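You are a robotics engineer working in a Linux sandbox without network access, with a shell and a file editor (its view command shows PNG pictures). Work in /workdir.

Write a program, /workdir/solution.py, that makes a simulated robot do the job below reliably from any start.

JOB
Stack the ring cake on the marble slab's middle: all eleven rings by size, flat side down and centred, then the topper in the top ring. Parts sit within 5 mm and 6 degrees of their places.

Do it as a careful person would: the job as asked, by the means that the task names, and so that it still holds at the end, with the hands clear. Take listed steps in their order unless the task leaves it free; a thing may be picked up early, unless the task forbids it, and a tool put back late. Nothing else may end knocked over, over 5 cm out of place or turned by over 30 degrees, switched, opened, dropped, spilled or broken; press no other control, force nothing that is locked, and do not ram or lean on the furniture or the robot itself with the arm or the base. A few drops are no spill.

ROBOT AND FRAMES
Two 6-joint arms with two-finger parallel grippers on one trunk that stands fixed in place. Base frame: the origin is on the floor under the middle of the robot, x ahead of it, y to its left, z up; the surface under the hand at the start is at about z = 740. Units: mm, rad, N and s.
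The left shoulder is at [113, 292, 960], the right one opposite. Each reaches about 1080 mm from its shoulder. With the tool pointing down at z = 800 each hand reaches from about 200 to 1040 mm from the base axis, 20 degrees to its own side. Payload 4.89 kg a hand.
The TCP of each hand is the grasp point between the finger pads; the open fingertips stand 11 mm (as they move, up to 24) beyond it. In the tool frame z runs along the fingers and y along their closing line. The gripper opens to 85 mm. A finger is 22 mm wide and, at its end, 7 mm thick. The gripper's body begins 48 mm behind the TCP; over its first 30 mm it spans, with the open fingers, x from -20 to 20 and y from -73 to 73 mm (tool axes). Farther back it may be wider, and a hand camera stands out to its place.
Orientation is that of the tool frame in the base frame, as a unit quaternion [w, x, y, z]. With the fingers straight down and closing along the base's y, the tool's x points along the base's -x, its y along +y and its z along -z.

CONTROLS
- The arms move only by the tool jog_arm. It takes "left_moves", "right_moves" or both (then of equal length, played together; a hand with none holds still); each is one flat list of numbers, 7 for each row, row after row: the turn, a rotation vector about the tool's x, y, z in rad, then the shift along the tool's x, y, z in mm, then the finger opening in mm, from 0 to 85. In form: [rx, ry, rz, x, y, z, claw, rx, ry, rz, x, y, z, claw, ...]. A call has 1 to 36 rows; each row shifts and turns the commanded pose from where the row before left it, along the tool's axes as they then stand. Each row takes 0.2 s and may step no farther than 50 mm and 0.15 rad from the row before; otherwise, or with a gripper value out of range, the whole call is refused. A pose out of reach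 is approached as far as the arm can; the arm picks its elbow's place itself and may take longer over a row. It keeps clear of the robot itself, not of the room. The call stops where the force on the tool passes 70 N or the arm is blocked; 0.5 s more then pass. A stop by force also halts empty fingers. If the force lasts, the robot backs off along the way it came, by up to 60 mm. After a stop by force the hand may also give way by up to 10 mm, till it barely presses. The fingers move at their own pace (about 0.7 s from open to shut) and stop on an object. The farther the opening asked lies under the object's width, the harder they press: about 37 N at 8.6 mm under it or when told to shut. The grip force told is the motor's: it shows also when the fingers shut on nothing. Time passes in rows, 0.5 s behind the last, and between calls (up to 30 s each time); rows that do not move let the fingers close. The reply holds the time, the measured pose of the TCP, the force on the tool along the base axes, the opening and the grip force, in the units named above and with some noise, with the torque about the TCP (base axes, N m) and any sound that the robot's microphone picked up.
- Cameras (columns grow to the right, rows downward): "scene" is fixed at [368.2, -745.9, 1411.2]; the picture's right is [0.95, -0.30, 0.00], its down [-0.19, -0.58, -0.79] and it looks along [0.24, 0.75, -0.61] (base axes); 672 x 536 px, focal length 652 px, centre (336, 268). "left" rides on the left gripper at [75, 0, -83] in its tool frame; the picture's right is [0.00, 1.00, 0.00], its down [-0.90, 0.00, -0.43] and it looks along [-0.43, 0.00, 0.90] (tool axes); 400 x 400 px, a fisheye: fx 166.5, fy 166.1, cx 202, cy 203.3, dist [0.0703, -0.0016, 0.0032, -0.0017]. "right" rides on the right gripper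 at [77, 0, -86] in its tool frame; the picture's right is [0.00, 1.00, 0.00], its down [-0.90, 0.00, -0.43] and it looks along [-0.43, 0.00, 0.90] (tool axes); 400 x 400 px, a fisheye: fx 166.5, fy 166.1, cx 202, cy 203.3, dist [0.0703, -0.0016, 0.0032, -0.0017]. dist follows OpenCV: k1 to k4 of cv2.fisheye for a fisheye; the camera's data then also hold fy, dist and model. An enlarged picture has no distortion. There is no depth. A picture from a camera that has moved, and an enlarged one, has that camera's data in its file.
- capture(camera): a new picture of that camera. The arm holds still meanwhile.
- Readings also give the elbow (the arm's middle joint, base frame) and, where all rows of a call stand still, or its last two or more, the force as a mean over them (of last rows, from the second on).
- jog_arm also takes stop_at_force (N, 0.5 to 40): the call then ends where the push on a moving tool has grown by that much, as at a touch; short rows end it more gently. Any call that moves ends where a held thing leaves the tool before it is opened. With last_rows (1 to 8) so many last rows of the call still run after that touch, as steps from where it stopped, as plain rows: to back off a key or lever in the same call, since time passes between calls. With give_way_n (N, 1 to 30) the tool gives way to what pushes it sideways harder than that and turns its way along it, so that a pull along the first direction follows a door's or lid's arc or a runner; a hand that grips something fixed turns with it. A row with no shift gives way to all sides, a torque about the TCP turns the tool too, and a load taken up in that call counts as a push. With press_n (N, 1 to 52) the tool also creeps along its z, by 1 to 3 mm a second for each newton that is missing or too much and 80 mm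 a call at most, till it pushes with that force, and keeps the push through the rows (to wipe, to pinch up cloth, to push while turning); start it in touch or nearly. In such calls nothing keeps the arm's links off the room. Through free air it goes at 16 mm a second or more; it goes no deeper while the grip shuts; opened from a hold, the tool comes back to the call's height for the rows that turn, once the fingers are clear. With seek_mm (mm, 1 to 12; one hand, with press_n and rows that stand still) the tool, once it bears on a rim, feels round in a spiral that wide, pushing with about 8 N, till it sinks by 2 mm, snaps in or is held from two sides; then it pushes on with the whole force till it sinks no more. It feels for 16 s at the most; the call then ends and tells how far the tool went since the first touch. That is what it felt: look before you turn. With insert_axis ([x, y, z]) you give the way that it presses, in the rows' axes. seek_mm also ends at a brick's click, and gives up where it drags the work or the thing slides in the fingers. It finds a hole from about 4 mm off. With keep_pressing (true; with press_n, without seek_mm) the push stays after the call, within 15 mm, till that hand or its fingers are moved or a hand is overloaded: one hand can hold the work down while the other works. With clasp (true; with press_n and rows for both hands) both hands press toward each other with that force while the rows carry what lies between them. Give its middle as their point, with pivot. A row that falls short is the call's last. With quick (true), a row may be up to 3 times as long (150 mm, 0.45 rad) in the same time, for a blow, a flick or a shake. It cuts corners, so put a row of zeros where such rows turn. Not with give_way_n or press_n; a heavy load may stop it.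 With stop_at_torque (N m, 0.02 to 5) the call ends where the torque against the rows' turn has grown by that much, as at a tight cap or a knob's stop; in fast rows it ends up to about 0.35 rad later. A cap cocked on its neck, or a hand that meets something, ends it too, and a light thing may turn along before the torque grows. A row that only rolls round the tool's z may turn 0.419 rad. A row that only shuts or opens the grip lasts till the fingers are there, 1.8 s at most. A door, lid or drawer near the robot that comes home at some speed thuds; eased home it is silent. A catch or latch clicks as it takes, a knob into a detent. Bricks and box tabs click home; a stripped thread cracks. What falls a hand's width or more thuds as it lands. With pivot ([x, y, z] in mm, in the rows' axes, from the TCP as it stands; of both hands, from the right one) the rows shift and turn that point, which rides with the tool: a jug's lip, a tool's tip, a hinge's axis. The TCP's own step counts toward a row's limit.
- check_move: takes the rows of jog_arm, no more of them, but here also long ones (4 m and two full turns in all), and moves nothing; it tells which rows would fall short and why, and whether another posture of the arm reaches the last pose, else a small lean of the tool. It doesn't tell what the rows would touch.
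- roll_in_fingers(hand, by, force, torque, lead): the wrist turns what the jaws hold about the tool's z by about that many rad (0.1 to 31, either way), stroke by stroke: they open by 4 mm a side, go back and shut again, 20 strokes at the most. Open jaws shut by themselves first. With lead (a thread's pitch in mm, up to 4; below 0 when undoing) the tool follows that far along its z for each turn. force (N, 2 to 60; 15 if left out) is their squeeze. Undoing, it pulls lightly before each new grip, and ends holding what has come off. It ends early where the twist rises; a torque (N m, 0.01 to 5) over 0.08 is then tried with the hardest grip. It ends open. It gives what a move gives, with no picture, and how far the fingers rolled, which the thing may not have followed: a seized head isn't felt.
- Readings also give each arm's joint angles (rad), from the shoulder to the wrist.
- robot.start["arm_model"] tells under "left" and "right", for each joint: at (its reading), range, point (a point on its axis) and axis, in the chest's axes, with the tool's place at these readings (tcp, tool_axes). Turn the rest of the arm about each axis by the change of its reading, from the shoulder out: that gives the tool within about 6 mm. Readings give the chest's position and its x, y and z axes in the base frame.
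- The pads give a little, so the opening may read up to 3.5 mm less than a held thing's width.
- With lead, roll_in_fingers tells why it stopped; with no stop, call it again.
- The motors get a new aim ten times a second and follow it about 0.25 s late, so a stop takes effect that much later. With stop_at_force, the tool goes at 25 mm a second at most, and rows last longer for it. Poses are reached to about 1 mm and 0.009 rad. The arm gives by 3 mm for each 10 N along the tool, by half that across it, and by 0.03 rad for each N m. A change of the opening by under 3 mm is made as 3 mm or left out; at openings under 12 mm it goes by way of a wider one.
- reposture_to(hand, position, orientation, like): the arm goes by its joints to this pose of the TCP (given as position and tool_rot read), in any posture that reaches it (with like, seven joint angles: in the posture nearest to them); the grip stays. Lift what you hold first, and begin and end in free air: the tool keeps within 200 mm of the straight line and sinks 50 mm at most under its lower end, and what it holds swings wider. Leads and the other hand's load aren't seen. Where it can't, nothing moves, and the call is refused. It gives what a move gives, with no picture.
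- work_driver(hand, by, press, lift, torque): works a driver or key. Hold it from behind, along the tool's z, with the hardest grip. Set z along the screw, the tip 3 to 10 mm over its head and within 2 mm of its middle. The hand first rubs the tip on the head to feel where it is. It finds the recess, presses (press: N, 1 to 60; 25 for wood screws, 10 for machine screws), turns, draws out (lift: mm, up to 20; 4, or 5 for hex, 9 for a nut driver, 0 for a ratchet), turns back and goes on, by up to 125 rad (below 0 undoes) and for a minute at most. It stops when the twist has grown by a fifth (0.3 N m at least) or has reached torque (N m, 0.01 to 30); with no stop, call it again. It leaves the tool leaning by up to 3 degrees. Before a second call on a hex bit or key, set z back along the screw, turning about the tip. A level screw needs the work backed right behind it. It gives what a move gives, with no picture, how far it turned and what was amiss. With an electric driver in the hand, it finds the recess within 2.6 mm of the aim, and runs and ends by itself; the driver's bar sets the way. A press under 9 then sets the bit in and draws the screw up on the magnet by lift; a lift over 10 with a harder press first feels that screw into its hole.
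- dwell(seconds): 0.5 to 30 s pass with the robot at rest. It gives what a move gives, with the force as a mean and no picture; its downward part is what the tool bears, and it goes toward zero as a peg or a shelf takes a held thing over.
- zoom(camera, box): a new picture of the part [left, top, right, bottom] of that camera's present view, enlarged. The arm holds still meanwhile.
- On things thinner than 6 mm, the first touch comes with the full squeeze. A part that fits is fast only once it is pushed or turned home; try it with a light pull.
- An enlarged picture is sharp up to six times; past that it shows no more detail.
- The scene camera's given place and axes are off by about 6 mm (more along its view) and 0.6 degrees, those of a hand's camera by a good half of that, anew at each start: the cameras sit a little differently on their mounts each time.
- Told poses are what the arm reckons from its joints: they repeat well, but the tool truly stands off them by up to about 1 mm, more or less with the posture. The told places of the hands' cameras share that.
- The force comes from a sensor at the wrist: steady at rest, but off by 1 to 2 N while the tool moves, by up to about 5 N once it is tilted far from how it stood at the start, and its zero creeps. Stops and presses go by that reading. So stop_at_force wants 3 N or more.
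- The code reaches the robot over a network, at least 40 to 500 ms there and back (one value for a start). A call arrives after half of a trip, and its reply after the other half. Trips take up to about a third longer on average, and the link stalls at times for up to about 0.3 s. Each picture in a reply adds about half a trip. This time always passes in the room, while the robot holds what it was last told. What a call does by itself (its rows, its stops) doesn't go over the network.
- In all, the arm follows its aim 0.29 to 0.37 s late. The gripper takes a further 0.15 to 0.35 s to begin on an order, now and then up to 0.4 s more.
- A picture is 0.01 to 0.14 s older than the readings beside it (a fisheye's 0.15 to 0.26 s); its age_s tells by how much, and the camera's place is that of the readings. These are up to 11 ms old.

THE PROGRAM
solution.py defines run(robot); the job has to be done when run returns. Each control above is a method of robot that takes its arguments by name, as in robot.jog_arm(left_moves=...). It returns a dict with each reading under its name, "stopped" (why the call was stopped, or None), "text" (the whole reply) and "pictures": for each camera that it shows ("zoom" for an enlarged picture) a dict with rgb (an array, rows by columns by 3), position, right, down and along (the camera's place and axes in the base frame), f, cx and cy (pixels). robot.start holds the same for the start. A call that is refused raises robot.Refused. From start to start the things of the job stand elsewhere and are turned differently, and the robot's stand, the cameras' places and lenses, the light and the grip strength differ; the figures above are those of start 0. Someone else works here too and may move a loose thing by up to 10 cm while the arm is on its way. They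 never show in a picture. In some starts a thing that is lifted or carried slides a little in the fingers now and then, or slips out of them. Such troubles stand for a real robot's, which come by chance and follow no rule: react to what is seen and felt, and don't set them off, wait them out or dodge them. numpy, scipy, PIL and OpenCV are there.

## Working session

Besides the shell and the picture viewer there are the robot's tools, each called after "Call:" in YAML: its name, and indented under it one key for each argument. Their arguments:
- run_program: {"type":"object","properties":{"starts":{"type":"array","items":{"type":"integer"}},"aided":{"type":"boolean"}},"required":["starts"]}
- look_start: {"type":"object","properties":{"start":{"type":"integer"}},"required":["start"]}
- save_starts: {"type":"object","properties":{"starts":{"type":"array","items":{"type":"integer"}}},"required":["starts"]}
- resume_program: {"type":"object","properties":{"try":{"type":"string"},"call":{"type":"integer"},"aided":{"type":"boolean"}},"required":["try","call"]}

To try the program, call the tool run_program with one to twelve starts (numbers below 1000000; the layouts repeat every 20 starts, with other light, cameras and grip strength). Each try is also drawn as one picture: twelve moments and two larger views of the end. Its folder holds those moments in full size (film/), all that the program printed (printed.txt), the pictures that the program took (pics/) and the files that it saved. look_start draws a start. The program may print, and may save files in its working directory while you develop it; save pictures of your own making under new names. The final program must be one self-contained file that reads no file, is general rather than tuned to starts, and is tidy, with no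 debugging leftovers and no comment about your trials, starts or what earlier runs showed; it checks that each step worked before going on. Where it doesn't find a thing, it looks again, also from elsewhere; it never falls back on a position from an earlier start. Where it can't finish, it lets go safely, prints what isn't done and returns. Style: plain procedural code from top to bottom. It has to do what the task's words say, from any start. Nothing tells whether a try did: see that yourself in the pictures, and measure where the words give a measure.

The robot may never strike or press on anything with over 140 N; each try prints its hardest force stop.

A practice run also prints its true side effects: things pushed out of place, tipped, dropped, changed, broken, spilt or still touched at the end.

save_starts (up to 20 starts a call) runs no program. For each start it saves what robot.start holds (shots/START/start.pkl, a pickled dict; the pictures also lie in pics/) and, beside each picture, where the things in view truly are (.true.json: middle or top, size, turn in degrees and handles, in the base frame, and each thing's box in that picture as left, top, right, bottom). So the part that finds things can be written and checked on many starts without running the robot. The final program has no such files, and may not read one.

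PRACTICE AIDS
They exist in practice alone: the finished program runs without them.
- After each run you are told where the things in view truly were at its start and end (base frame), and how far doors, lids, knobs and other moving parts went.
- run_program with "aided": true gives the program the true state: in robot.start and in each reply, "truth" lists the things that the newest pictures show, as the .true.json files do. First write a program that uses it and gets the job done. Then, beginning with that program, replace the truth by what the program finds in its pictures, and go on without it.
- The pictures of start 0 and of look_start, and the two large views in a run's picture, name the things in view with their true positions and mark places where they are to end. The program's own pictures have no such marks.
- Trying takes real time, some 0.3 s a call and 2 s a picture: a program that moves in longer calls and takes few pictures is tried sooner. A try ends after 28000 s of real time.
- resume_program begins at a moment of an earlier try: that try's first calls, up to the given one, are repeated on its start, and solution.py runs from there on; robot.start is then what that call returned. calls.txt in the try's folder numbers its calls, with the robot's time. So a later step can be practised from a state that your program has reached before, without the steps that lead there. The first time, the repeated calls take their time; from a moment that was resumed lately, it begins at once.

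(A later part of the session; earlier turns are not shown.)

```bash
cd /workdir && cat src/d_job.py
```

```text
# ---------------------------------------------------------------- finding things

def find_slab(robot, hand):
    """Look for the slab from several places. Returns the middle of its top, or None."""
    for x, y in ((600, 0), (750, 0), (450, 0), (600, 200), (600, -200)):
        view = look_at(robot, hand, np.array([x, y, stack_top()]), 220 if stacked else 320)
        score, x, y = circles(view, "pale", SLAB_TOP, [(SLAB_RADIUS, 1)], 0.05)[0]
        log('  find_slab', score, x, y)
        if score > 0.42:
            return np.array([x, y, SLAB_TOP])
    return None


def calibrate(robot, hand):
    """Find the slab, and from three views of its edge how the camera sits on the hand."""
    make_room(robot, hand)
    for _ in range(3):
        middle = find_slab(robot, hand)
        if middle is None:
            continue
        views = [look_at(robot, hand, middle, distance, half, yaw)
                 for distance, half, yaw in ((200, 95, 1.3), (320, 75, 0.0), (200, 95, -1.3))]

        def shape(values):
            return np.array([*values[6:], SLAB_TOP]), LEVEL, [SLAB_OUTLINE], values[:6]
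        values, share = fit(views, "pale", shape, [0] * 6 + [*middle[:2]],
                            [8] * 3 + [0.012] * 3 + [30] * 2, (25, 10, 4, 2.5), 0.015)
        log(hand, 'calib', values[:3], 1000 * values[3:6], 'share', share, err('marble', values[6:]))
        if share > 0.85:
            mounts[hand], slabs[hand] = values[:6], np.array([*values[6:], SLAB_TOP])
            return True
    return False


def view_stack(robot, hand):
    """Look straight down on the slab and note anew where it is. Returns the view, or None."""
    make_room(robot, hand)
    middle = slabs[hand]
    for _ in range(3):
        view = look_at(robot, hand, middle, 370 + (stack_top() - SLAB_TOP) / 4, 55)
        seen, share = fit_slab(view, middle)
        log('  view_stack', seen - slabs[hand], share, err('marble', seen))
        if share > 0.4 and np.linalg.norm(seen - middle) < 8:
            shift = seen - slabs[hand]
            for each in SIDE if np.linalg.norm(shift) > 4 else [hand]:
                slabs[each] = slabs[each] + shift
            return view
        middle = find_slab(robot, hand)
        if middle is None:
            return None
    return None


def place_of(hand, size):
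    """Where the foot of a part belongs. The topper follows the top ring."""
    place = slabs[hand] + RING_HEIGHT * PARTS.index(size) * UP
    return place + stacked[RINGS[-1]] - PEG * UP if size == TOPPER else place


def tilt_of(frame):
    return np.arccos(min(frame[2, 2], 1.0))


def hand_for(spot):
    return "left" if spot[1] > slabs["left"][1] else "right"


def is_stack_top(view, foot):
    """Whether the view shows the stack's top ring in the direction of this foot."""
    eye, top = camera_pose(view)[0], slabs[view["hand"]] + RING_HEIGHT * (len(stacked) - 0.5) * UP
    sight = foot + RING_HEIGHT / 2 * UP - eye
    return bool(stacked) and np.linalg.norm(eye + sight * (top[2] - eye[2]) / sight[2] - top) < 10


def sightings(views, size, may_lie_high=True):
    """The feet and frames in which the views seem to show this part, the likeliest first."""
    found = []
    raised = [*(SHEET_FLOOR + np.array([12, 24, 40])), stack_top()] if may_lie_high else []
    for view in views:
        for score, spot in candidates(view, size, [SHEET_FLOOR]) + candidates(view, size, raised):
            doubt = min(spot[2] - SHEET_FLOOR, 30) / 150
            if size == TOPPER:
                found.append((score - doubt, spot, LEVEL))
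                continue
            foot, frame, wider, share = fit_part([view], size, spot, lean=0.1)
            if share > 0.3 and abs(wider) < 7 and not is_stack_top(view, foot):
                found.append((share - abs(wider) / 20 - doubt, foot, frame))
        if may_lie_high and size != TOPPER:
            leaning = best_tilted([view], size, poses_against_stack(view["hand"], size))
            found += [(score - 0.35, foot, frame) for score, foot, frame in leaning if score > 0.75]
    return [item[1:] for item in best_apart(found)]


def survey(robot, hand, spot):
    make_room(robot, hand)
    surveys[hand] = look_at(robot, hand, np.array([*spot[:2], SLAB_TOP]), 320)


def inspect(robot, size, spot):
    """Measure a loose part in three views. Returns the upright view, its foot and frame, or None."""
    hand = hand_for(spot)
    make_room(robot, hand)
    for _ in range(2):
        view = look_at(robot, hand, spot, 216, 80)
        poses = sightings([view], size)
        if not poses:
            log('  inspect: nothing at', spot)
            return None
        aimed, spot = spot, poses[0][0]
        if np.linalg.norm((spot - aimed)[:2]) < 20:
            break
    views = [view] + look_aslant(robot, hand, spot, 216)
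    if size == TOPPER:
        fits = [fit_part(views, size, foot, rise=20) for foot, _ in poses[:2]]
    else:
        tilted = best_tilted(views, size, poses_around(spot))[0][1:]
        fits = [fit_pose(views, size, foot, frame) for foot, frame in poses[:2] + [tilted]]
    foot, frame, wider, share = max(fits, key=lambda result: result[3] - abs(result[2]) / 20)
    log('  inspect', size, hand, foot, 'tilt %.1f wider %.1f share %.2f' % (np.degrees(tilt_of(frame)), wider, share), err3(size, foot, frame))
    if share < (0.6 if tilt_of(frame) < 0.6 else 0.5) or abs(wider) > 4.5:
        return None
    if tilt_of(frame) * size / 2 < 2.5 and abs(foot[2] - SHEET_FLOOR) < 2.5:
        foot, frame = np.array([*foot[:2], SHEET_FLOOR]), LEVEL
    return view, foot, frame


def lies_flat(hand, size, foot, frame):
    """Whether a part lies level at the height of its place."""
    return tilt_of(frame) * size / 2 < 4.5 and abs(foot[2] - place_of(hand, size)[2]) < 5


def inspect_top(robot, hand, size):
    """Measure a part on top of the stack. Returns the upright view, its foot and frame, or None."""
    view = view_stack(robot, hand)
    if view is None:
        return None
    place = place_of(hand, size)
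    views = look_aslant(robot, hand, place, 240)
    if size == TOPPER:
        plan = fit_part([view], size, place)[0]
        foot, frame, wider, share = fit_part(views, size, plan, rise=10)
    else:
        plan, wider, share = fit_hole(view, size, place)
        log('  flat', plan - place, 'wider %.1f share %.2f' % (wider, share), off(size))
        if share < 0.5 or abs(wider) > 4:
            plan = place + fit_icing(views, size, place)[0]
        foot, frame, wider, share = fit_pose(views, size, plan, LEVEL)
    log('  seat', foot - place, 'tilt %.1f wider %.1f share %.2f' % (np.degrees(tilt_of(frame)), wider, share), off(size))
    if share < 0.6 or abs(wider) > 5:
        return None
    if lies_flat(hand, size, foot, frame):
        return view, np.array([*(plan + foot)[:2] / 2, place[2]]), LEVEL
    return view, foot, frame


def shifted_rings(robot, hand, sizes, most):
    """How far these rings lie off their places, for those that are off by more than most.

    A ring whose icing does not show has slid under the one above, away from the robot.
    """
    middle = slabs[hand] + RING_HEIGHT * len(stacked) / 2 * UP
    views = [look_at(robot, hand, middle, 260, 80, 0.0, aside, 0.57) for aside in (0.48, -0.48)]
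    fits = {size: fit_icing(views, size, place_of(hand, size)) for size in sizes}
    log('  sound', ' '.join('%d:%.0f,%.0f/%d' % (d, *f[0][:2], 1000 * f[1]) for d, f in fits.items()))
    return {size: shift if contrast > 0.028 else np.array([22.0, 0.0, 0.0])
            for size, (shift, contrast) in fits.items() if np.linalg.norm(shift) > most}


def locate(robot, size):
    """Find a loose part: where it was seen last, then by looking around anew."""
    spot = last_seen.get(size)
    if spot is None:
        spot = next((foot for foot, _ in sightings(surveys.values(), size, False)), None)
    found = None if spot is None else inspect(robot, size, spot)
    if found:
        return found
    hands = sorted(SIDE, key=lambda hand: spot is not None and hand != hand_for(spot))
    for ahead, aside in ((0, 170), (40, 300), (-150, 150), (120, 100), (140, 330)):
        for hand in hands:
            survey(robot, hand, slabs[hand][:2] + (ahead, SIDE[hand] * aside))
            for foot, _ in sightings([surveys[hand]], size)[:2]:
                found = inspect(robot, size, foot)
                if found:
                    return found
    return None


# ---------------------------------------------------------------- gripping

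def grips_for(size):
    """The grips for a part, the gentlest first. The last one has a finger outside the part.

    A grip gives how far from the part's axis the TCP goes and three openings: clear of the
    part, nearly touching it, and holding it.
    """
    if size == TOPPER:
        return [dict(kind="around", offset=0.0, clear=50.0, near=44.0, tight=34.0)]
    around = dict(kind="around", offset=0.0, clear=size + 14.0, near=size + 6.0, tight=0.8 * size + 5)
    if size < 70:
        return [around]
    hole = np.sqrt((size / 2 - WALL) ** 2 - FINGER_HALF_WIDTH ** 2)
    span, wall = 2 * (hole - FINGER_THICKNESS), size / 2 - hole
    spread = dict(kind="spread", offset=0.0, clear=span - 13, near=span - 4, tight=span + 8)
    pinches = [dict(kind="pinch", offset=hole + wall / 2, clear=wall + 9, near=wall + 3,
                    tight=17 - size / 50 - extra) for extra in (0, 0.2, 0.2, 0.4, 0.4)]
    if spread["tight"] > 85:
        return pinches
    return [spread] * 6 + [pinches[0] if size > 70 else around]


def axes_along(direction):
    """Fingers down and closing along this direction, with the camera on the robot's side."""
    return pointing_down(np.arctan2(direction[1], direction[0]) % np.pi - np.pi / 2)


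def free_direction(view, size, foot, frame, grip, tried):
    """The untried direction from the part's axis in which fingers and hand have the most room.

    A pinch holds best on a lobe of the wall or midway between two.
    """
    hand, offset, opening = view["hand"], grip["offset"], grip["clear"]
    angles = np.radians(np.arange(0, 360, 5))
    if grip["kind"] == "pinch":
        angles = lobe_angle(view, size, foot, frame) + np.radians(np.arange(0, 360, 22.5) - 1)
    outward = np.stack([np.cos(angles), np.sin(angles), 0 * angles], 1)
    across = np.cross(UP, outward)
    depth, side = (grid.ravel() for grid in np.meshgrid(np.arange(0, 27, 2), np.arange(-18, 19, 3)))
    weight = np.tile(np.where((depth < 17) & (np.abs(side) < 14), 1.0, 0.3), 2)
    if grip["kind"] == "spread":
        depth = depth / 2
    along = np.concatenate([offset + opening / 2 + depth, offset - opening / 2 - depth])
    points = along[:, None] * outward[:, None] + np.tile(side, 2)[:, None] * across[:, None]
    eye, axes = camera_pose(view)
    clutter = 0
    for measure, scale in (("warm", 0.1), ("light", 1.0)):
        seen = sample(view, measure, (foot + points @ frame.T - eye) @ axes)
        clutter += np.nan_to_num(np.minimum(np.abs(seen - np.nanmedian(seen)) / scale, 1), nan=0.3)
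    cost = clutter @ weight / weight.sum()
    cost += 0.02 * SIDE[hand] * outward[:, 1] if offset else 0.05 * np.abs(outward[:, 0])
    for direction in tried:
        if offset:
            cost += 0.2 * (outward @ direction < 0.5) + 0.1 * (outward @ direction > np.cos(0.13))
        else:
            cost += np.abs(outward @ direction) > np.cos(0.13)
    for k, direction in enumerate(outward):
        position, axes = foot + frame @ (offset * direction + 20 * UP), frame @ axes_along(direction)
        cost[k] += 3 * (len(stacked) > 0 and stack_clearance(hand, position, axes) < 12)
        cost[k] += max(0, overreach(hand, position + LIFT * frame @ UP, axes)) / 10
        cost[k] += max(0, SHEET_FLOOR + 50 - (position + HAND_CORNERS[:5] @ axes.T)[:, 2].min()) / 30
    return outward[cost.argmin()]


def let_go(robot, hand, position):
    """Lower a loaded hand gently toward this position, open it and draw it up."""
    grip, up = loaded[hand][0], -aims[hand][1][:, 2]
    st = move(robot, hand, [leg(position + 7 * up, step=5), leg(position, step=2), leg()], stop_at_force=5)
    log('  down', st, aims[hand][0] - position, readings[hand + '_ft_force'], wf(hand))
    move(robot, hand, [leg(opening=grip["clear"]), leg(), leg(aims[hand][0] + 50 * up, step=12)])
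    del loaded[hand]


def put_back(robot, hand):
    """Set a part down where it was taken up."""
    _, position, axes = loaded[hand]
    height = max(aims[hand][0][2], position[2])
    move(robot, hand, [leg([*position[:2], height], axes, step=25), leg(position, step=10)])
    let_go(robot, hand, position + (LIFT - 1.5) * axes[:, 2])


def has_slipped(hand):
    """Whether a pinch has lost its ring. The other grips are too light to tell by their force."""
    return loaded[hand][0]["kind"] == "pinch" and readings[hand + "_finger_force"] < 0.6


def settle(robot, hand):
    """Wait until the fingers press steadily."""
    for _ in range(8):
        before = readings[hand + "_gripper_width"]
        readings.update(robot.dwell(seconds=1.0))
        log('  settle', wf(hand))
        if (abs(readings[hand + "_gripper_width"] - before) < 0.5
                and readings[hand + "_finger_force"] > 0.6):
            return


def squeeze(robot, hand, grip):
    """Tighten a pinch until it is firm, yet short of denting the cake."""
    opening = grip["tight"] - 1.2
    for _ in range(3):
        move(robot, hand, [leg(opening=grip["near"]), leg(opening=opening)] + pause(3))
        replies = [robot.dwell(seconds=0.5) for _ in range(3)]
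        excess = np.mean([reply[hand + "_gripper_width"] for reply in replies]) - grip["tight"]
        force = max(reply[hand + "_finger_force"] for reply in replies)
        log('  squeeze', opening, excess + grip["tight"], force)
        if excess < 0.15 or force > 8:
            return
        opening -= min(1.5 * excess, 1.0)


def pick(robot, hand, size, foot, frame, grip, outward):
    """Take a part up. Returns where its foot then lies in the tool's frame, or None."""
    axes, up = frame @ axes_along(outward), frame @ UP
    spot = foot + grip["offset"] * frame @ outward
    clear, near, tight = grip["clear"], grip["near"], grip["tight"]

    def tips_at(height, opening):
        return spot + (height + tip_reach(opening)) * up

    height = TOPPER_HEIGHT if size == TOPPER else RING_HEIGHT
    if move(robot, hand, way_to(hand, tips_at(height + 12, clear), axes, clear) + pause(3)):
        return None
    lies_low = foot[2] < SHEET_FLOOR + 3 and tilt_of(frame) < 0.05
    seen, _, wider, share = fit_part([snap(robot, hand, tag='last')], size, foot, frame, (6, 3, 2))
    log('  last', grip['kind'], 'dir %.0f' % np.degrees(np.arctan2(outward[1], outward[0])), phase(size, outward), seen - foot, 'wider %.1f share %.2f' % (wider, share), err(size, seen))
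    if lies_low and (share < 0.3 or np.linalg.norm(seen - foot) > 4):
        return None
    move(robot, hand, [leg(tips_at(height + 3, clear))])
    level = 11.0 if size == TOPPER else -5.0 if lies_low else 0.5 if grip["kind"] == "spread" else 2.5
    touched = move(robot, hand, [leg(tips_at(level, clear), step=2), leg()], stop_at_force=4)
    reached = (aims[hand][0] - tips_at(0, clear)) @ up
    log('  floor', touched is not None, reached)
    if touched and reached > max(level, 0) + 3:
        return None
    floor = reached if touched and lies_low else 0.0
    level = reached + 0.4 if touched else max(level, 0.4)
    position = tips_at(level, min(near, tight))
    move(robot, hand, [leg(tips_at(level, min(clear, tight))), leg(opening=near)])
    if grip["kind"] == "pinch":
        squeeze(robot, hand, grip)
    elif grip["kind"] == "spread":
        move(robot, hand, [leg(position), leg(), leg(opening=tight)])
    else:
        move(robot, hand, [leg(opening=tight)])
        settle(robot, hand)
    stopped = move(robot, hand, [leg(position + 4 * up), leg(position + LIFT * up, step=10)] + pause(3))
    log('  lifted', stopped, wf(hand))
    return None if stopped else axes.T @ (foot + floor * up - position)


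def is_held(view, size, grip, held):
    """Whether the part hangs in the fingers as it should."""
    hand = view["hand"]
    if grip["kind"] == "pinch":
        return not has_slipped(hand) and fit_droop(view, size, held) < 0.17
    position, axes = measured_pose(hand)
    foot = position + axes @ held
    seen, frame, _, share = fit_part([view], size, foot, axes @ pointing_down(), (4, 3, 2), 2, 0.05, 1)
    log('  is_held', axes.T @ (seen - foot), 'share', share)
    return share > 0.35 or grip["kind"] == "around" and readings[hand + "_finger_force"] > 0.6


# ---------------------------------------------------------------- stacking

def carry(robot, hand, size, grip, held):
    """Bring a held part over its seat. Returns the hand's position that seats it, or None."""
    pinched = grip["kind"] == "pinch"
    level = axes_along(aims[hand][1][:, 1])
    # A pinched ring is held with its far side a little raised, and high enough to sag safely.
    axes = level @ turn([-np.sign(held[1]) * 0.045 * pinched, 0, 0])
    margin = 0.45 * size if pinched else 30
    for _ in range(3):
        position = aims[hand][0]
        goal = place_of(hand, size) - axes @ (held * (1, 0, 1)) - level[:, 1] * held[1] + INJECT(size)
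        above = goal + margin * UP
        back = (position - above) * (1, 1, 0)
        beside = above + back * min(1, (SLAB_RADIUS + size / 2) / max(np.linalg.norm(back), 1))
        clear = max(position[2], SHEET_FLOOR + 20 + margin + held[2])
        CARRYING(grip)
        stopped = move(robot, hand, [leg([*position[:2], clear], step=15),
                                     leg([*beside[:2], max(clear, above[2])], step=25),
                                     leg(axes=axes), leg(above, step=20)] + pause(3))
        view = snap(robot, hand, tag='over')
        log('  over', stopped, wf(hand), inhand(hand, size), off(size))
        if stopped or pinched and not is_held(view, size, grip, held):
            return None
        seen, share = fit_slab(view, slabs[hand], (5, 3, 2.5))
        log('  slab check', seen - slabs[hand], share)
        if share > 0.2 and np.linalg.norm(seen - slabs[hand]) < 4:
            return goal
        if view_stack(robot, hand) is None:
            return None
    return None


def nudge(robot, hand, size, offset, top_offset, give):
    """Slide a ring of the stack onto its place with the pad of one finger, which sinks in by give.

    The other finger goes into the hole of the topmost ring, or beyond a small one.
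    """
    miss = np.linalg.norm(offset)
    outward, start = offset / miss, size / 2 + miss + 5
    opening = min(85, start - top_offset @ outward - 7) if PARTS[len(stacked)] >= 70 else 85
    centre = place_of(hand, size) - opening / 2 * outward + (4 + tip_reach(opening)) * UP
    above = np.array([*(centre + start * outward)[:2], stack_top() + 55])
    move(robot, hand, way_to(hand, above, axes_along(outward), opening) + pause(1))
    if not move(robot, hand, [leg(centre + start * outward, step=5)], stop_at_force=4):
        move(robot, hand, [leg(centre + (size / 2 - give) * outward, step=2), leg()], stop_at_force=8)
    log('  nudged', readings['stopped'], readings[hand + '_ft_force'])
    clear = aims[hand][0] + 3 * outward
    move(robot, hand, [leg(clear), leg([*clear[:2], above[2]], step=15)])


def straighten(robot, hand, top_offset):
    """Push back a ring that has shifted under the topmost part. Returns whether there was one."""
    shifted = stacked and shifted_rings(robot, hand, list(stacked)[-2:], 4.5)
    if shifted:
        size = max(shifted)
        log('  STRAIGHTEN', size, off(size))
        nudge(robot, hand, size, shifted[size], top_offset, 0.015 * size)
        stacked[size] = np.zeros(3)
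    return bool(shifted)


def take_up(robot, size, found):
    """Lift a part with a grip not tried yet. Returns where its foot lies in the tool's frame, or None."""
    view, foot, frame = found
    hand, grips = view["hand"], grips_for(size)
    tried = [way for spot, way in attempts.setdefault(size, []) if np.linalg.norm(spot - foot) < 15]
    grip = grips[len(tried) % len(grips)]
    outward = free_direction(view, size, foot, frame, grip, tried)
    attempts[size].append((foot, outward))
    held = pick(robot, hand, size, foot, frame, grip, outward)
    if held is None:
        move(robot, hand, [leg(opening=grip["clear"])])
        return None
    loaded[hand] = (grip, *aims[hand][:2])
    view = snap(robot, hand, tag='held')
    log('  held', inhand(hand, size), 'expected', held)
    if not is_held(view, size, grip, held):
        log('  PUT BACK')
        put_back(robot, hand)
        return None
    return held


def set_on_stack(robot, hand, size, held):
    grip = loaded[hand][0]
    goal = carry(robot, hand, size, grip, held)
    if goal is not None:
        let_go(robot, hand, goal + 3.5 * UP)
    elif has_slipped(hand):
        log('  LOST')
        move(robot, hand, [leg(opening=grip["clear"])])
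        del loaded[hand]
    else:
        log('  PUT BACK')
        put_back(robot, hand)


def add_part(robot, size):
    """Put one part on the stack, trying again whenever a step fails. Returns whether it sits there."""
    hand, pushed = None, None
    repairs, nudges, give = 0, 0, 0.012 * size
    for _ in range(24):
        on_place = hand and inspect_top(robot, hand, size)
        found = on_place or locate(robot, size)
        if not found:
            return False
        view, foot, frame = found
        hand, last_seen[size] = view["hand"], foot
        offset = (foot - place_of(hand, size)) * (1, 1, 0)
        miss = np.linalg.norm(offset)
        seated = miss < 25 and lies_flat(hand, size, foot, frame)
        if seated and repairs < 4 and straighten(robot, hand, offset):
            repairs += 1
        elif seated and on_place and miss < (2.8 if nudges < 4 and size != TOPPER else 4):
            stacked[size] = offset
            return True
        elif seated and size != TOPPER:
            if nudges:
                give += np.clip(offset @ pushed, -2, 2)
            pushed = offset / miss
            nudge(robot, hand, size, offset, offset, give)
            nudges += 1
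        else:
            held = take_up(robot, size, found)
            if held is not None:
                set_on_stack(robot, hand, size, held)
            elif foot[2] < SLAB_TOP + 5:
                hand = None
    return False


def build_cake(robot):
    """Stack all parts. Returns what went wrong, or None."""
    for hand in ("right", "left"):
        if not calibrate(robot, hand):
            return "the marble slab was not found"
        survey(robot, hand, slabs[hand][:2] + (40, SIDE[hand] * 290))
    for size in PARTS:
        log('==', size)
        if not add_part(robot, size):
            log('GAVE UP')
            return "a part could not be found or seated"
    return None


def run(robot):
    readings.update(robot.start)
    for hand in SIDE:
        aims[hand] = (*measured_pose(hand), 85.0)
        mounts[hand] = np.zeros(6)
    try:
        problem = build_cake(robot)
    except robot.Refused as refusal:
        problem = f"a call was refused ({refusal})"
    for hand in SIDE:
        try:
            if hand in loaded:
                put_back(robot, hand)
            park(robot, hand)
        except robot.Refused as refusal:
            print(f"The {hand} hand could not be drawn back: {refusal}")
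    if problem:
        missing = ["topper" if size == TOPPER else f"{size} mm ring"
                   for size in PARTS if size not in stacked]
        print(f"Not finished: {problem}. Not stacked: {', '.join(missing)}.")
    else:
        print("The cake is stacked.")
```

```bash
cd /workdir && cat src/c_see.py; cat src/z_dev.py; cat mkfinal.py
```

```text
# ---------------------------------------------------------------- seeing

def view_of(picture, hand):
    """A picture with the colour measures that tell cake and chocolate from the rest."""
    view = dict(picture, hand=hand)
    rgb = cv2.GaussianBlur(np.asarray(picture["rgb"], np.float32), (0, 0), 0.7)
    red, green, blue = cv2.split(rgb)
    total = red + green + blue + 30
    view["warm"] = (red - blue) / total
    view["pale"] = -view["warm"]
    view["amber"] = (red - blue) / 255
    view["cocoa"] = 2 * (red - 2 * green + blue) / total
    view["light"] = np.log(total)
    view["icing"] = cv2.morphologyEx(view["pale"], cv2.MORPH_TOPHAT, np.ones((7, 7)))
    return view


def snap(robot, hand, half=None):
    """A view from the hand's camera: the whole fisheye, or enlarged around the point below."""
    if half is None:
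        return view_of(robot.capture(camera=hand)["pictures"][hand], hand)
    u, v = PIXEL_BELOW_CAMERA
    reply = robot.zoom(camera=hand, box=[u - half, v - half, u + half, v + half])
    return view_of(reply["pictures"]["zoom"], hand)


def easy_yaw(hand, spot):
    """A turn of the hand that keeps the TCP within reach while its camera is over a far spot."""
    ahead, aside = spot[0] - SHOULDER[0], spot[1] - SIDE[hand] * SHOULDER[1]
    return 0.0 if np.hypot(ahead + CAMERA_IN_TOOL[0], aside) < 720 else -1.5 * np.sign(aside)


def look_at(robot, hand, spot, distance, half=None, yaw=None, aside=0.0, back=0.0):
    """View a spot from this far above, leaning to the hand's own side or back to the robot."""
    yaw = easy_yaw(hand, spot) if yaw is None else yaw
    tip = turn([-SIDE[hand] * aside, -back, 0])
    axes = tip @ pointing_down(yaw)
    goal = spot + distance * tip @ UP - axes @ CAMERA_IN_TOOL
    while stacked and stack_clearance(hand, goal, axes) < 40:
        goal = goal + 10 * tip @ UP
    move(robot, hand, way_to(hand, goal, axes, None if hand in loaded else 85) + pause(3))
    return snap(robot, hand, half)


def look_aslant(robot, hand, spot, distance):
    """Two slanting views. The arm leans away from the stack, or, far out, away from the walls."""
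    side = 1 if abs(spot[1] - slabs[hand][1]) < 170 else -1
    return [look_at(robot, hand, spot, distance, 80, 0.0, side * aside, back)
            for aside, back in ((0.48, 0.15), (-0.15, 0.5))]


def camera_pose(view, mount=None):
    mount = mounts[view["hand"]] if mount is None else mount
    axes = np.stack([view["right"], view["down"], view["along"]], 1)
    return np.asarray(view["position"], float) + axes @ mount[:3], axes @ turn(mount[3:])


def sample(view, measure, points):
    """A colour measure at points given in the camera's frame; NaN outside the picture."""
    x, y, z = np.moveaxis(points, -1, 0)
    if view.get("dist") is not None:
        radius = np.hypot(x, y) + 1e-9
        angle = np.arctan2(radius, z)
        bent = angle * np.polyval([*view["dist"][::-1], 1], angle ** 2)
        scale = np.where(angle < 1.3, bent / radius, 1e3)
    else:
        scale = 1 / np.maximum(z, 1e-3)
    u = view["cx"] - 0.5 + view["f"] * scale * x
    v = view["cy"] - 0.5 + (view.get("fy") or view["f"]) * scale * y
    return cv2.remap(view[measure], u.astype(np.float32), v.astype(np.float32),
                     cv2.INTER_LINEAR, borderValue=float("nan"))


def circles(view, measure, height, rims, least_step):
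    """The best places, as (score, x, y), for concentric rims (radius, side) at this height.

    The score is the share of the rims across which the measure falls toward their side.
    """
    cell = 1.5
    eye, axes = camera_pose(view)
    steps = np.arange(-200, 201) * cell
    x, y = np.meshgrid(eye[0] + steps, eye[1] + steps)
    plan = sample(view, measure, (np.dstack([x, y, np.full_like(x, height)]) - eye) @ axes)
    plan = cv2.GaussianBlur(plan, (0, 0), 1.0)
    slope = np.nan_to_num(np.gradient(plan)[::-1])
    slope /= np.maximum(cv2.dilate(np.hypot(*slope), np.ones((7, 7))), least_step / 5)
    span = int(max(radius for radius, _ in rims) / cell) + 4
    offset = np.array(np.meshgrid(*[np.arange(-span, span + 1) * cell] * 2))
    distance = np.hypot(*offset) + 1e-6
    kernel = np.zeros_like(offset)
    for radius, side in rims:
        band = np.exp(-0.5 * ((distance - radius) / 1.2) ** 2)
        kernel -= side * band / band.sum() * offset / distance / len(rims)
    score = sum(cv2.filter2D(s.astype(np.float32), -1, k.astype(np.float32),
                             borderType=cv2.BORDER_CONSTANT) for s, k in zip(slope, kernel))
    found = []
    for _ in range(4):
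        best = np.unravel_index(score.argmax(), score.shape)
        found.append((float(score[best]), x[best], y[best]))
        score[np.hypot(x - x[best], y - y[best]) < 20] = -1
    return found


def outlines(size):
    """The outlines of a part, with heights counted from its foot."""
    if size == TOPPER:
        return [(np.array([13.0, 18.0, 24.0]), np.array([17.0, 18.0, 16.5]), 1)]
    heights, inset = np.array([0.0, 6.0, 12.0, 16.0]), np.array([0.0, 0.4, 1.5, 3.5])
    return [(heights, size / 2 - inset, 1), (heights, size / 2 - WALL + inset, -1)]


def candidates(view, size, heights):
    """The best (score, foot) of this part in a view, if it lies at one of these heights."""
    if size == TOPPER:
        measure, middle, rims = "cocoa", 18, [(TOPPER / 2, 1)]
    else:
        measure, middle, rims = "warm", 8, [(size / 2, 1), (size / 2 - WALL, -1)]
    found = [(score, np.array([x, y, height])) for height in heights
             for score, x, y in circles(view, measure, height + middle, rims, 0.1) if score > 0.15]
    return best_apart(found)[:4]


def best_apart(items):
    """Items (score, place, ...) by falling score, without those close to a better one."""
    kept = []
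    for item in sorted(items, key=lambda item: -item[0]):
        if all(np.linalg.norm((item[1] - other[1])[:2]) > 15 for other in kept):
            kept.append(item)
    return kept


def best_tilted(views, size, poses):
    """Improve rough poses of a ring (middle, tilt) by trial. Returns the best (score, foot, frame).

    The score tells how clearly a band of cake runs along the ring's wall in the views.
    """
    angles = np.arange(32) * np.pi / 16
    circle = np.stack([np.cos(angles), np.sin(angles), 0 * angles], 1)
    for spread in (1.0, 0.7, 0.5, 0.3, 0.0):
        frames = turn(poses[:, 3:] @ np.eye(2, 3))
        spokes = circle @ frames.transpose(0, 2, 1)
        wall = poses[:, None, :3] + (size - WALL) / 2 * spokes
        scores = np.minimum(off_stack(views[0]["hand"], wall).min(1) + 5, 0) / 20
        for view in views:
            eye, axes = camera_pose(view)
            points = (wall - eye) @ axes
            across = np.cross(np.roll(spokes, 8, 1) @ axes, points)
            across /= np.linalg.norm(across, axis=2, keepdims=True)
            a, b, c, d = (sample(view, "amber", points + k * across) for k in (-11, -5, 5, 11))
            steps = np.nan_to_num(np.clip(np.array([b - a, c - d]) / 0.12, -0.5, 1))
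            scores += steps.mean((0, 2)) / len(views)
        best = np.argsort(-scores)[:200]
        found = [(scores[k], poses[k, :3] - RING_HEIGHT / 2 * frames[k, :, 2], frames[k]) for k in best]
        poses = np.repeat(poses[best], 20, 0)
        poses += spread * random.normal(0, [3, 3, 3, 0.1, 0.1], poses.shape)
    return best_apart(found)[:2]


def poses_against_stack(hand, size):
    """Rough poses of a ring that stands on the table or the slab and leans on the stack."""
    bearing, distance, floor, tilt = random.uniform(
        [0, 50, SHEET_FLOOR - 4, 0.1], [2 * np.pi, SLAB_RADIUS + size / 2, SLAB_TOP + 2, 1.2], (30000, 4)).T
    x, y, _ = slabs[hand]
    return np.stack([x + distance * np.cos(bearing), y + distance * np.sin(bearing),
                     floor + size / 2 * np.sin(tilt) + RING_HEIGHT / 2 * np.cos(tilt),
                     -tilt * np.sin(bearing), tilt * np.cos(bearing)], 1)


def poses_around(spot):
    return random.uniform([-20, -20, -10, -0.9, -0.9], [20, 20, 35, 0.9, 0.9], (20000, 5)) + [*spot, 0, 0]


def trace(view, measure, origin, frame, outline, reach, least_step, mount=None, shoulders=False):
    """Rays, in the camera's frame, to the strongest edge near an outline on each of 120 spokes.

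    With shoulders, only those spokes are used on which the ray slants away from the face, so
    that neither the icing nor a ring below makes the edge. Their number is returned too.
    """
    eye, axes = camera_pose(view, mount)
    local_eye = np.linalg.solve(frame, eye - origin)
    angles = np.arange(120) * 2 * np.pi / 120
    spokes = np.stack([np.cos(angles), np.sin(angles), 0 * angles], 1)
    heights, radii, side = outline
    gain = local_eye[2] / (local_eye[2] - heights)
    centres = local_eye[:2] * (1 - gain[:, None])
    along = spokes[:, :2] @ centres.T
    cuts = along + np.sqrt(np.maximum(along ** 2 - (centres ** 2).sum(1) + (radii * gain) ** 2, 0))
    expected = side * np.max(side * cuts, 1)
    slant = side * (expected - spokes @ local_eye) / local_eye[2]
    used = slant > (-np.inf if not shoulders else 0.3 if side > 0 else 0.07)

    def rays_at(offsets):
        points = spokes[:, None] * (expected[:, None] + side * offsets)[..., None]
        return (points @ frame.T + origin - eye) @ axes

    pitch, width = 0.25, 6
    offsets = np.arange(-reach - 1.5, reach + 1.6, pitch)
    sums = np.pad(np.cumsum(sample(view, measure, rays_at(offsets)), 1), ((0, 0), (1, 0)))
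    drop = (2 * sums[:, width:-width] - sums[:, :-2 * width] - sums[:, 2 * width:]) / width
    in_view = np.isfinite(drop).all(1)
    drop = np.nan_to_num(drop)
    best = drop.argmax(1)
    inside = (best > 0) & (best < drop.shape[1] - 1)
    best = np.clip(best, 1, drop.shape[1] - 2)
    before, peak, after = (drop[np.arange(120), best + k] for k in (-1, 0, 1))
    fine = np.clip(0.5 * (before - after) / np.minimum(before - 2 * peak + after, -1e-9), -1, 1)
    rays = rays_at((offsets[0] + (best + fine + width - 0.5) * pitch)[:, None])[:, 0]
    return rays[used & in_view & inside & (peak > least_step)], used.sum()


def misses(view, rays, origin, frame, outline, mount=None):
    """By how many mm each ray passes clear of an outline."""
    eye, axes = camera_pose(view, mount)
    to_local = np.linalg.inv(frame)
    eye, rays = to_local @ (eye - origin), rays @ (to_local @ axes).T
    heights, radii, side = outline
    run_out = (heights - eye[2]) / rays[:, 2:]
    distance = np.hypot(eye[0] + run_out * rays[:, :1], eye[1] + run_out * rays[:, 1:2])
    return np.min(side * (distance - radii), 1)


def fit(views, measure, shape, guess, slack, reaches, least_step, shoulders=False):
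    """Fit shape(values) -> (origin, frame, outlines, mount) to the edges in the views.

    Each value may stray from its guess by about its slack. Returns the values and the share of
    the outlines that the edges bear out.
    """
    guess, slack = np.array(guess, float), np.array(slack, float)
    values = guess

    def errors(trial):
        origin, frame, lines, mount = shape(trial)
        return np.concatenate([misses(view, rays, origin, frame, lines[k], mount)
                               for view, k, rays, _ in edges])

    def softened(trial, scale):
        miss = errors(trial)
        miss = np.sign(miss) * scale * np.sqrt(np.log1p((miss / scale) ** 2))
        return np.concatenate([miss, (trial - guess) / slack])

    for reach in reaches:
        origin, frame, lines, mount = shape(values)
        edges = [(view, k, *trace(view, measure, origin, frame, line, reach, least_step, mount,
                                  shoulders))
                 for view in views for k, line in enumerate(lines)]
        values = least_squares(softened, values, args=(max(0.6, reach / 6),), x_scale=slack,
                               max_nfev=40).x
    return values, np.sum(np.abs(errors(values)) < 1.5) / max(sum(edge[3] for edge in edges), 1)


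def fit_slab(view, guess, reaches=(8, 3, 2.5)):
    def shape(values):
        return np.array([*values, guess[2]]), LEVEL, [SLAB_OUTLINE], None
    values, share = fit([view], "pale", shape, guess[:2], [30, 30], reaches, 0.015)
    return np.array([*values, guess[2]]), share


def fit_part(views, size, foot, frame=LEVEL, reaches=(9, 6, 3, 2), rise=0.01, lean=1e-4, wider=5):
    """A part's foot and frame, how much wider it looks, and the share of it seen.

    Its height, tilt and width may stray from the guess by about rise, lean and wider.
    """
    def shape(values):
        lines = [(heights, radii + values[5] / 2 + side * values[6], side)
                 for heights, radii, side in outlines(size)]
        return foot + values[:3], turn([*values[3:5], 0]) @ frame, lines, None
    values, share = fit(views, "cocoa" if size == TOPPER else "warm", shape, np.zeros(7),
                        [30, 30, rise, lean, lean, wider, 2], reaches, 0.03)
    return *shape(values)[:2], values[5], share


def oval(along, across):
    """The stretch of a ring that is slightly out of round."""
    return np.array([[1 + along, across, 0], [across, 1 - along, 0], [0, 0, 1]])


def fit_pose(views, size, foot, frame):
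    """A ring's foot and frame from its shoulders, how much wider it looks, and the share seen."""
    def shape(values):
        lines = [(heights, radii + values[5] / 2, side) for heights, radii, side in outlines(size)]
        return foot + values[:3], turn([*values[3:5], 0]) @ frame @ oval(*values[6:]), lines, None
    values, share = fit(views, "amber", shape, np.zeros(8), [30, 30, 20, 0.2, 0.2, 5, 0.003, 0.003],
                        (8, 5, 3, 2), 0.04, shoulders=True)
    return foot + values[:3], turn([*values[3:5], 0]) @ frame, values[5], share


def fit_hole(view, size, guess):
    """The foot of the stack's top ring from its hole, how much wider that looks, and the share seen."""
    heights, radii, side = outlines(size)[1]

    def shape(values):
        lines = [(heights, radii + values[2], side)]
        return np.array([*values[:2], guess[2]]), oval(*values[3:]), lines, None
    values, share = fit([view], "amber", shape, [*guess[:2], 1, 0, 0], [30, 30, 2, 0.003, 0.003],
                        (min(14, radii[0] - 2), 6, 3, 2), 0.05)
    return np.array([*values[:2], guess[2]]), 2 * (values[2] - 1), share


def fit_icing(views, size, foot):
    """How far a ring's wavy line of icing lies off this foot, and how clearly it shows there."""
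    steps = np.arange(-24.0, 25)
    shifts = np.stack([grid.ravel() for grid in np.meshgrid(steps, steps, 0)], 1)
    waves, phases = round(0.15 * size + 0.75), np.arange(12)[:, None] * np.pi / 6
    scores = 0
    for view in views:
        eye, axes = camera_pose(view)
        angles = np.arctan2(eye[1] - foot[1], eye[0] - foot[0]) + np.linspace(-1.1, 1.1, 80)
        heights = 8.3 + 5.4 * np.sin(waves * angles + phases)
        radii = np.interp(heights, *outlines(size)[0][:2]) + 0.5
        line = foot + np.stack([radii * np.cos(angles), radii * np.sin(angles), heights], 2)
        points = ((line - eye) @ axes + (shifts @ axes)[:, None, None]).reshape(-1, len(angles), 3)
        scores += np.nan_to_num(sample(view, "icing", points)).mean(1).reshape(len(shifts), -1)
    contrast = (scores.max(1) - scores.mean(1)) / len(views)
    return shifts[contrast.argmax()], contrast.max()


def lobe_angle(view, size, foot, frame):
    """A ring's wall has eight faint lobes. Returns the angle of one in the ring's frame."""
    eye, axes = camera_pose(view)
    local_eye, wave = frame.T @ (eye - foot), 0
    for outline in outlines(size):
        rays, _ = trace(view, "amber", foot, frame, outline, 3, 0.03)
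        bulge = outline[2] * misses(view, rays, foot, frame, outline)
        rays = rays @ axes.T @ frame
        x, y, _ = (local_eye - rays * local_eye[2] / rays[:, 2:]).T
        phases = np.outer(np.arctan2(y, x), [0, 1, 2, 3, 4, 8])
        terms = np.hstack([np.cos(phases), np.sin(phases)])
        weights = np.ones(len(rays))
        for _ in range(4):
            parts = np.linalg.lstsq(terms * weights[:, None], bulge * weights, rcond=1e-3)[0]
            weights = 1 / np.hypot(1, (bulge - terms @ parts) / 0.25)
        wave += parts[5] + 1j * parts[11]
    return np.angle(wave) / 8


def fit_droop(view, size, held):
    """The angle by which the far side of a pinched ring hangs down."""
    position, axes = measured_pose(view["hand"])
    half_height = RING_HEIGHT / 2 * UP

    def shape(values):
        droop, roll, slide, squash, blur = values
        frame = turn([droop, roll, 0]) @ np.diag([1, squash, -1])
        foot = [slide, 0, held[2]] - half_height + frame @ ([0, held[1], 0] - half_height)
        lines = [(h, radii + side * blur, side) for h, radii, side in outlines(size)]
        return position + axes @ foot, axes @ frame, lines, None
    fits = [fit([view], "warm", shape, [np.sign(held[1]) * droop, 0, 0, 0.8, 0],
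                [0.2, 0.05, 1.5, 0.1, 0.5], (12, 8, 4, 2.5), 0.03) for droop in (0.0, 0.25)]
    values, _ = max(fits, key=lambda result: result[1])
    log('  droop', [('%.2f %.2f %.1f %.2f %.1f' % tuple(v), '%.2f' % sh) for v, sh in fits])
    return values[0] * np.sign(held[1])


# ================================================================ development only
import pickle
np.set_printoptions(precision=1, suppress=True, linewidth=200)
LOG = open('log.txt', 'w'); TRUTH = {}; SHOTS = []
def log(*a): print(*[('%.2f' % v if isinstance(v, float) else v) for v in a], file=LOG, flush=True)
def learn(reply):
    for t in reply.get('truth', []):
        if t['name'] == 'cake ring': TRUTH[int(np.ceil(max(t['size'][:2]) / 10 - 0.15) * 10)] = t
        elif t['name'].startswith('choc'): TRUTH[TOPPER] = t
        else: TRUTH[t['name'].split()[0]] = t
def err(size, foot):
    return 'err %s' % (foot[:2] - TRUTH[size]['centre'][:2]) if size in TRUTH else ''
def phase(size, u):
    return 'ph %.0f' % ((np.degrees(np.arctan2(u[1], u[0])) - TRUTH[size]['yaw'] + 11.25) % 22.5 - 11.25) if size in TRUTH else ''
def wf(h): return 'w%s F%s' % (readings[h + '_gripper_width'], readings[h + '_finger_force'])
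def inhand(h, size):
    if size not in TRUTH: return ''
    t = TRUTH[size]; p, R, _ = aims[h]
    return 'true %s tilt %s size %s' % (R.T @ (t['centre'] - p), t['tilt'], t['size'])
def off(size):
    if size not in TRUTH: return ''
    t = TRUTH[size]
    return 'off %s z %s tilt %s' % (np.subtract(t['centre'][:2], TRUTH['marble']['centre'][:2]), t['foot_top_z'], t['tilt'])
class Spy:
    def __init__(self, robot): self.robot = robot
    def __getattr__(self, name):
        thing = getattr(self.robot, name)
        if name not in ('capture', 'zoom'): return thing
        def call(**kw):
            reply = thing(**kw); learn(reply); return reply
        return call
_snap = snap
def snap(robot, hand, half=None, tag=''):
    import inspect as I
    view = _snap(robot, hand, half)
    SHOTS.append(dict(tag=tag or '/'.join(f.function for f in I.stack()[1:3]), hand=hand, pic={k: v for k, v in view.items() if k not in ('warm', 'pale', 'cocoa', 'light', 'amber')},
                      aim=aims[hand], pose=measured_pose(hand), mount=mounts[hand], slab=slabs.get(hand), stacked=dict(stacked), truth=dict(TRUTH),
                      w=readings[hand + '_gripper_width'], F=readings[hand + '_finger_force']))
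    return view
_run = run
def run(robot):
    learn(robot.start)
    try: _run(Spy(robot))
    finally:
        log('clock', readings['clock'], 'pictures', len(SHOTS))
        pickle.dump(SHOTS, open('shots.pkl', 'wb'))
RNG = np.random.default_rng(1)
def INJECT(size): return np.zeros(3)
def err3(size, foot, frame):
    if size not in TRUTH: return ''
    t = TRUTH[size]; h = TOPPER_HEIGHT if size == TOPPER else RING_HEIGHT
    return 'err %s tt %s' % (foot + frame @ UP * h / 2 - t['centre'], t['tilt'])
DROP = dict(p=0.0, grip=None)
def CARRYING(grip):
    if RNG.random() < DROP['p']: DROP['grip'] = grip
def spy_jog(self, **kw):
    grip, DROP['grip'] = DROP['grip'], None
    if grip:
        key = [k for k in kw if k.endswith('_moves')][0]; rows = np.array(kw[key]).reshape(-1, 7)
        k = RNG.integers(0, len(rows) - 4); log('  INJECTED drop at row', k, 'of', len(rows))
        rows[k:k + 4, 6] = grip['near']; kw[key] = [float(v) for v in rows.ravel()]
    return self.robot.jog_arm(**kw)
Spy.jog_arm = spy_jog
_move = move
def move(robot, hand, legs, **options):
    st = _move(robot, hand, legs, **options)
    if st and 'as much as was asked' not in st and 'left the tool' not in st:
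        import inspect as I
        log('  MOVE FAILED in', I.stack()[1].function, st[:150], aims[hand][0], readings['text'][:300].replace('\n', ' '))
    return st
OFF = dict(p=0.0)
def INJECT(size):
    if size == TOPPER or RNG.random() >= OFF['p']: return np.zeros(3)
    a, r = RNG.uniform(0, 6.3), RNG.uniform(3, 8); log('  INJECTED offset', r * np.array([np.cos(a), np.sin(a)]))
    return r * np.array([np.cos(a), np.sin(a), 0])
_run2 = run
def run(robot):
    global RNG
    RNG = np.random.default_rng(int(abs(sum(robot.start['left_position']) * 10)))
    _run2(robot)
SHIFT = dict(p=0.0, now=None, sizes=[], r=(6, 14))
_INJECT = INJECT
def INJECT(size):
    if size in SHIFT['sizes'] or size != TOPPER and RNG.random() < SHIFT['p']:
        if size in SHIFT['sizes']: SHIFT['sizes'].remove(size)
        a, r = RNG.uniform(0, 6.3), RNG.uniform(*SHIFT['r']); log('  INJECTED shift', r * np.array([np.cos(a), np.sin(a)])); SHIFT['now'] = size
        return r * np.array([np.cos(a), np.sin(a), 0])
    return _INJECT(size)
_inspect_top = inspect_top
def inspect_top(robot, hand, size):
    found = _inspect_top(robot, hand, size)
    if SHIFT['now'] == size:
        SHIFT['now'] = None
        if abs(TRUTH[size]['foot_top_z'][0] - place_of(hand, size)[2]) > 3: return found
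        SHIFT['skip'] = bool(stacked)
        return dict(hand=hand), place_of(hand, size), LEVEL
    return found

_straighten = straighten
def straighten(robot, hand, o):
    return False if SHIFT.pop('skip', 0) else _straighten(robot, hand, o)
import re,glob,py_compile
s=''.join(open(f).read() for f in sorted(glob.glob('/workdir/src/[a-y]_*.py')))
s=re.sub(r'(?m)^ *(log|CARRYING)\(.*\n','',s)
s=s.replace(' + INJECT(size)','').replace('    st = move(','    move(')
s=re.sub(r", tag='\w+'",'',s)
open('/workdir/solution.py','w').write(s); py_compile.compile('/workdir/solution.py',doraise=True)
```

```bash
cd /workdir && python3 t50.py 68 | tail -40; ls runs/ | tail -15; ls runs/068_start124; grep -n "" runs/068_start124/calls.txt | sed -n 55,90p | cut -c1-250
```

```text
130 068_125 13.2/14.8/4.5 12.6/14.5/4.7  h1 o1 w14.4 F4.1 wider 0.5
130 068_117 13.2/14.8/3.8 12.6/14.3/4.8  h1 o1 w14.0 F4.1 wider 0.8
130 068_123 13.2/14.5/4.9  h1 o1 w14.4 F3.6 wider 0.5
130 068_118 13.2/14.5/5.1  h1 o2 w13.9 F5.2 wider 0.3
130 068_119 13.2/14.4/5.3  h1 o1 w13.9 F4.5 wider 0.0
130 068_121 13.2/14.7/5.1 12.8/14.4/5.3  h0 o2 w14.4 F5.1 wider 0.5
130 068_126 13.2/14.7/4.8 12.7/14.4/5.5  h1 o3 w14.4 F4.6 wider 0.2
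130 068_120 13.2/14.4/5.7  h1 o1 w14.0 F4.1 wider 0.4
130 068_122 13.2/14.4/5.9  h0 o2 w14.4 F5.4 wider 0.3
140 068_117 13.0/14.3/5.4  h4 o13 w14.3 F4.9 wider 9.5
140 068_125 13.0/14.8/4.3 12.1/14.3/5.6  h2 o1 w14.0 F4.8 wider 0.4
140 068_117 12.8/14.5/5.2 12.1/14.0/5.9  h1 o1 w14.0 F5.2 wider 0.7
140 068_119 13.0/14.4/5.6 12.7/14.1/5.9  h2 o1 w13.9 F5.1 wider -0.5
140 068_118 13.0/14.5/5.7 12.6/14.1/6.2  h0 o2 w13.9 F5.2 wider 0.2
140 068_120 13.0/14.4/4.9 12.7/14.4/4.8 12.4/14.0/6.2  h1 o1 w13.6 F5.4 wider -0.6
140 068_126 13.0/14.7/4.2 12.2/13.9/6.6  h1 o2 w13.9 F5.9 wider 0.3
140 068_124 13.0/14.0/6.9  LEFT wider 1.2
140 068_123 13.0/14.2/7.0  h0 o2 w14.1 F6.1 wider 0.1
140 068_121 13.0/14.4/6.7 12.7/14.4/6.4 12.4/14.1/7.3  h0 o2 w14.1 F6.3 wider -0.1
140 068_122 13.0/14.4/6.5 12.7/14.1/7.3  h0 o2 w14.1 F6.0 wider 0.1
150 068_118 12.8/14.5/5.2 12.1/13.9/6.0  h1 o1 w13.9 F6.2 wider 0.7
150 068_120 12.8/14.0/6.0  h2 o0 w13.6 F5.8 wider 0.7
150 068_117 12.8/14.5/5.0 12.1/14.1/6.1  h7 o20 w14.3 F5.9 wider 0.0
150 068_125 12.8/14.5/6.0 12.0/14.1/6.4  h15 wider 0.7
150 068_121 12.8/14.5/5.7 12.1/14.1/6.6  h1 o3 w14.1 F5.6 wider 1.1
150 068_124 12.8/14.0/6.9  h1 o2 w13.5 F6.5 wider 0.9
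150 068_126 12.8/14.4/6.4 12.2/14.1/7.0  h1 o2 w13.9 F5.7 wider 0.8
150 068_125 12.6/14.5/6.4 11.6/14.1/7.4 11.1/14.0/7.2  h1 o2 w13.7 F6.3 wider 0.9
150 068_123 12.8/14.3/7.2 12.3/14.1/7.6  h1 o2 w14.1 F6.4 wider 0.8
150 068_117 12.6/14.3/5.7 11.8/13.7/7.8  h1 o3 w13.3 F5.9 wider 0.3
150 068_119 12.8/14.5/5.2 12.0/13.8/7.9  h1 o2 w13.7 F7.2 wider -0.1
150 068_122 12.8/14.4/6.6 12.2/14.1/8.6  h0 o2 w14.1 F6.4 wider 0.8
066_start116
067_start114
067_start115
067_start116
067_start117
068_start117
068_start118
068_start119
068_start120
068_start121
068_start122
068_start123
068_start124
068_start125
068_start126
calls.txt
film
film.png
log.txt
pics
printed.txt
shots.pkl
solution.py
55:55 115.2 s jog_arm
56:56 115.5 s zoom
57:57 119.9 s jog_arm
58:58 120.1 s capture
59:59 121.3 s jog_arm
60:60 124.5 s jog_arm
61:61 126.2 s jog_arm
62:62 129.2 s jog_arm
63:63 130.4 s dwell
64:64 131.7 s dwell
65:65 132.8 s dwell
66:66 134.9 s jog_arm
67:67 136.4 s jog_arm
68:68 140.0 s jog_arm
69:69 140.2 s zoom
70:70 143.7 s jog_arm
71:71 143.9 s zoom
72:72 147.1 s jog_arm
73:73 147.3 s zoom
74:74 151.3 s jog_arm
75:75 151.5 s capture
76:76 155.7 s jog_arm
77:77 158.8 s jog_arm
78:78 159.1 s capture
79:79 162.7 s jog_arm
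80:80 166.8 s jog_arm
81:81 167.0 s zoom
82:82 170.3 s jog_arm
83:83 170.5 s zoom
84:84 173.8 s jog_arm
85:85 174.1 s zoom
86:86 177.7 s jog_arm
87:87 177.9 s zoom
88:88 181.4 s jog_arm
89:89 181.7 s zoom
90:90 184.9 s jog_arm
```

```bash
cd /workdir && cat t50.py; python3 t50.py 40 | awk '{print}' > /tmp/t50.txt; wc -l /tmp/t50.txt; grep -h "LEFT" /tmp/t50.txt | head -40
```

```text
import glob,re,sys
rows=[]
for f in sorted(glob.glob('runs/0*/log.txt')):
    r=f.split('/')[1]
    if int(r[:3])<int(sys.argv[1]): continue
    L=open(f).read().split('\n'); size=None; i=0
    while i<len(L):
        l=L[i]
        if l.startswith('=='): size=int(l.split()[1])
        if l.startswith('  last pinch'):
            ph=re.search(r'ph (\S+)',l); sq=[]; res=''; j=i+1; wid=''
            while j<len(L) and not L[j].startswith('  last') and not L[j].startswith('=='):
                m=L[j]
                if m.startswith('  squeeze'): sq.append(tuple(float(v) for v in m.split()[1:]))
                if m.startswith('  lifted') and 'None' not in m: res+=' LEFT'
                if m.startswith('  held'): res+=' h'+re.search(r'tilt (\S+)',m).group(1) if 'tilt' in m else ''
                if m.startswith('  over'): res+=' o'+(re.search(r'tilt (\S+)',m).group(1) if 'tilt' in m else '')+(' LEFT' if 'left the' in m else '')+' '+re.search(r'w\d\S* F\S*',m).group(0)
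                if 'INJECTED drop' in m: res+=' *'
                if (m.startswith('  seat') or m.startswith('  inspect ')) and not wid and 'wider' in m: wid='wider '+re.search(r'wider (\S+)',m).group(1)
                j+=1
            if sq: rows.append((size,sq[-1][2],r,ph and ph.group(1),sq,res,wid))
        i+=1
for x in sorted(rows):
    if ' *' not in x[5]: print(x[0],x[2][:3]+'_'+x[2][9:],' '.join('%.1f/%.1f/%.1f'%s for s in x[4]),x[5],x[6])
169 /tmp/t50.txt
130 063_114 13.2/13.6/2.2  LEFT wider -1.1
130 054_113 13.4/14.5/3.2  LEFT wider 0.8
130 067_117 13.1/14.3/4.2  h7 o20 LEFT w13.3 F0.0 wider 1.5
130 063_114 13.1/14.0/4.4  LEFT wider 0.3
130 047_107 12.6/14.5/5.0  h1 o0 LEFT w12.0 F0.0 wider 0.4
130 048_111 12.6/15.9/4.8 12.0/15.1/9.6  LEFT wider -3.0
140 067_117 13.0/14.3/4.9  h10 o0 LEFT w12.5 F0.0 wider 10.8
140 068_124 13.0/14.0/6.9  LEFT wider 1.2
150 054_111 13.1/14.0/3.9  LEFT wider -3.9
150 067_117 13.0/14.3/4.9  LEFT wider 1.0
150 047_105 12.6/14.6/5.7 12.0/14.2/6.2  LEFT wider 0.6
150 047_105 12.6/14.5/5.5 12.0/14.5/5.4 11.4/14.0/6.6  LEFT wider 0.5
150 054_111 13.2/15.8/3.3 12.8/13.2/20.1  LEFT wider -3.8
```

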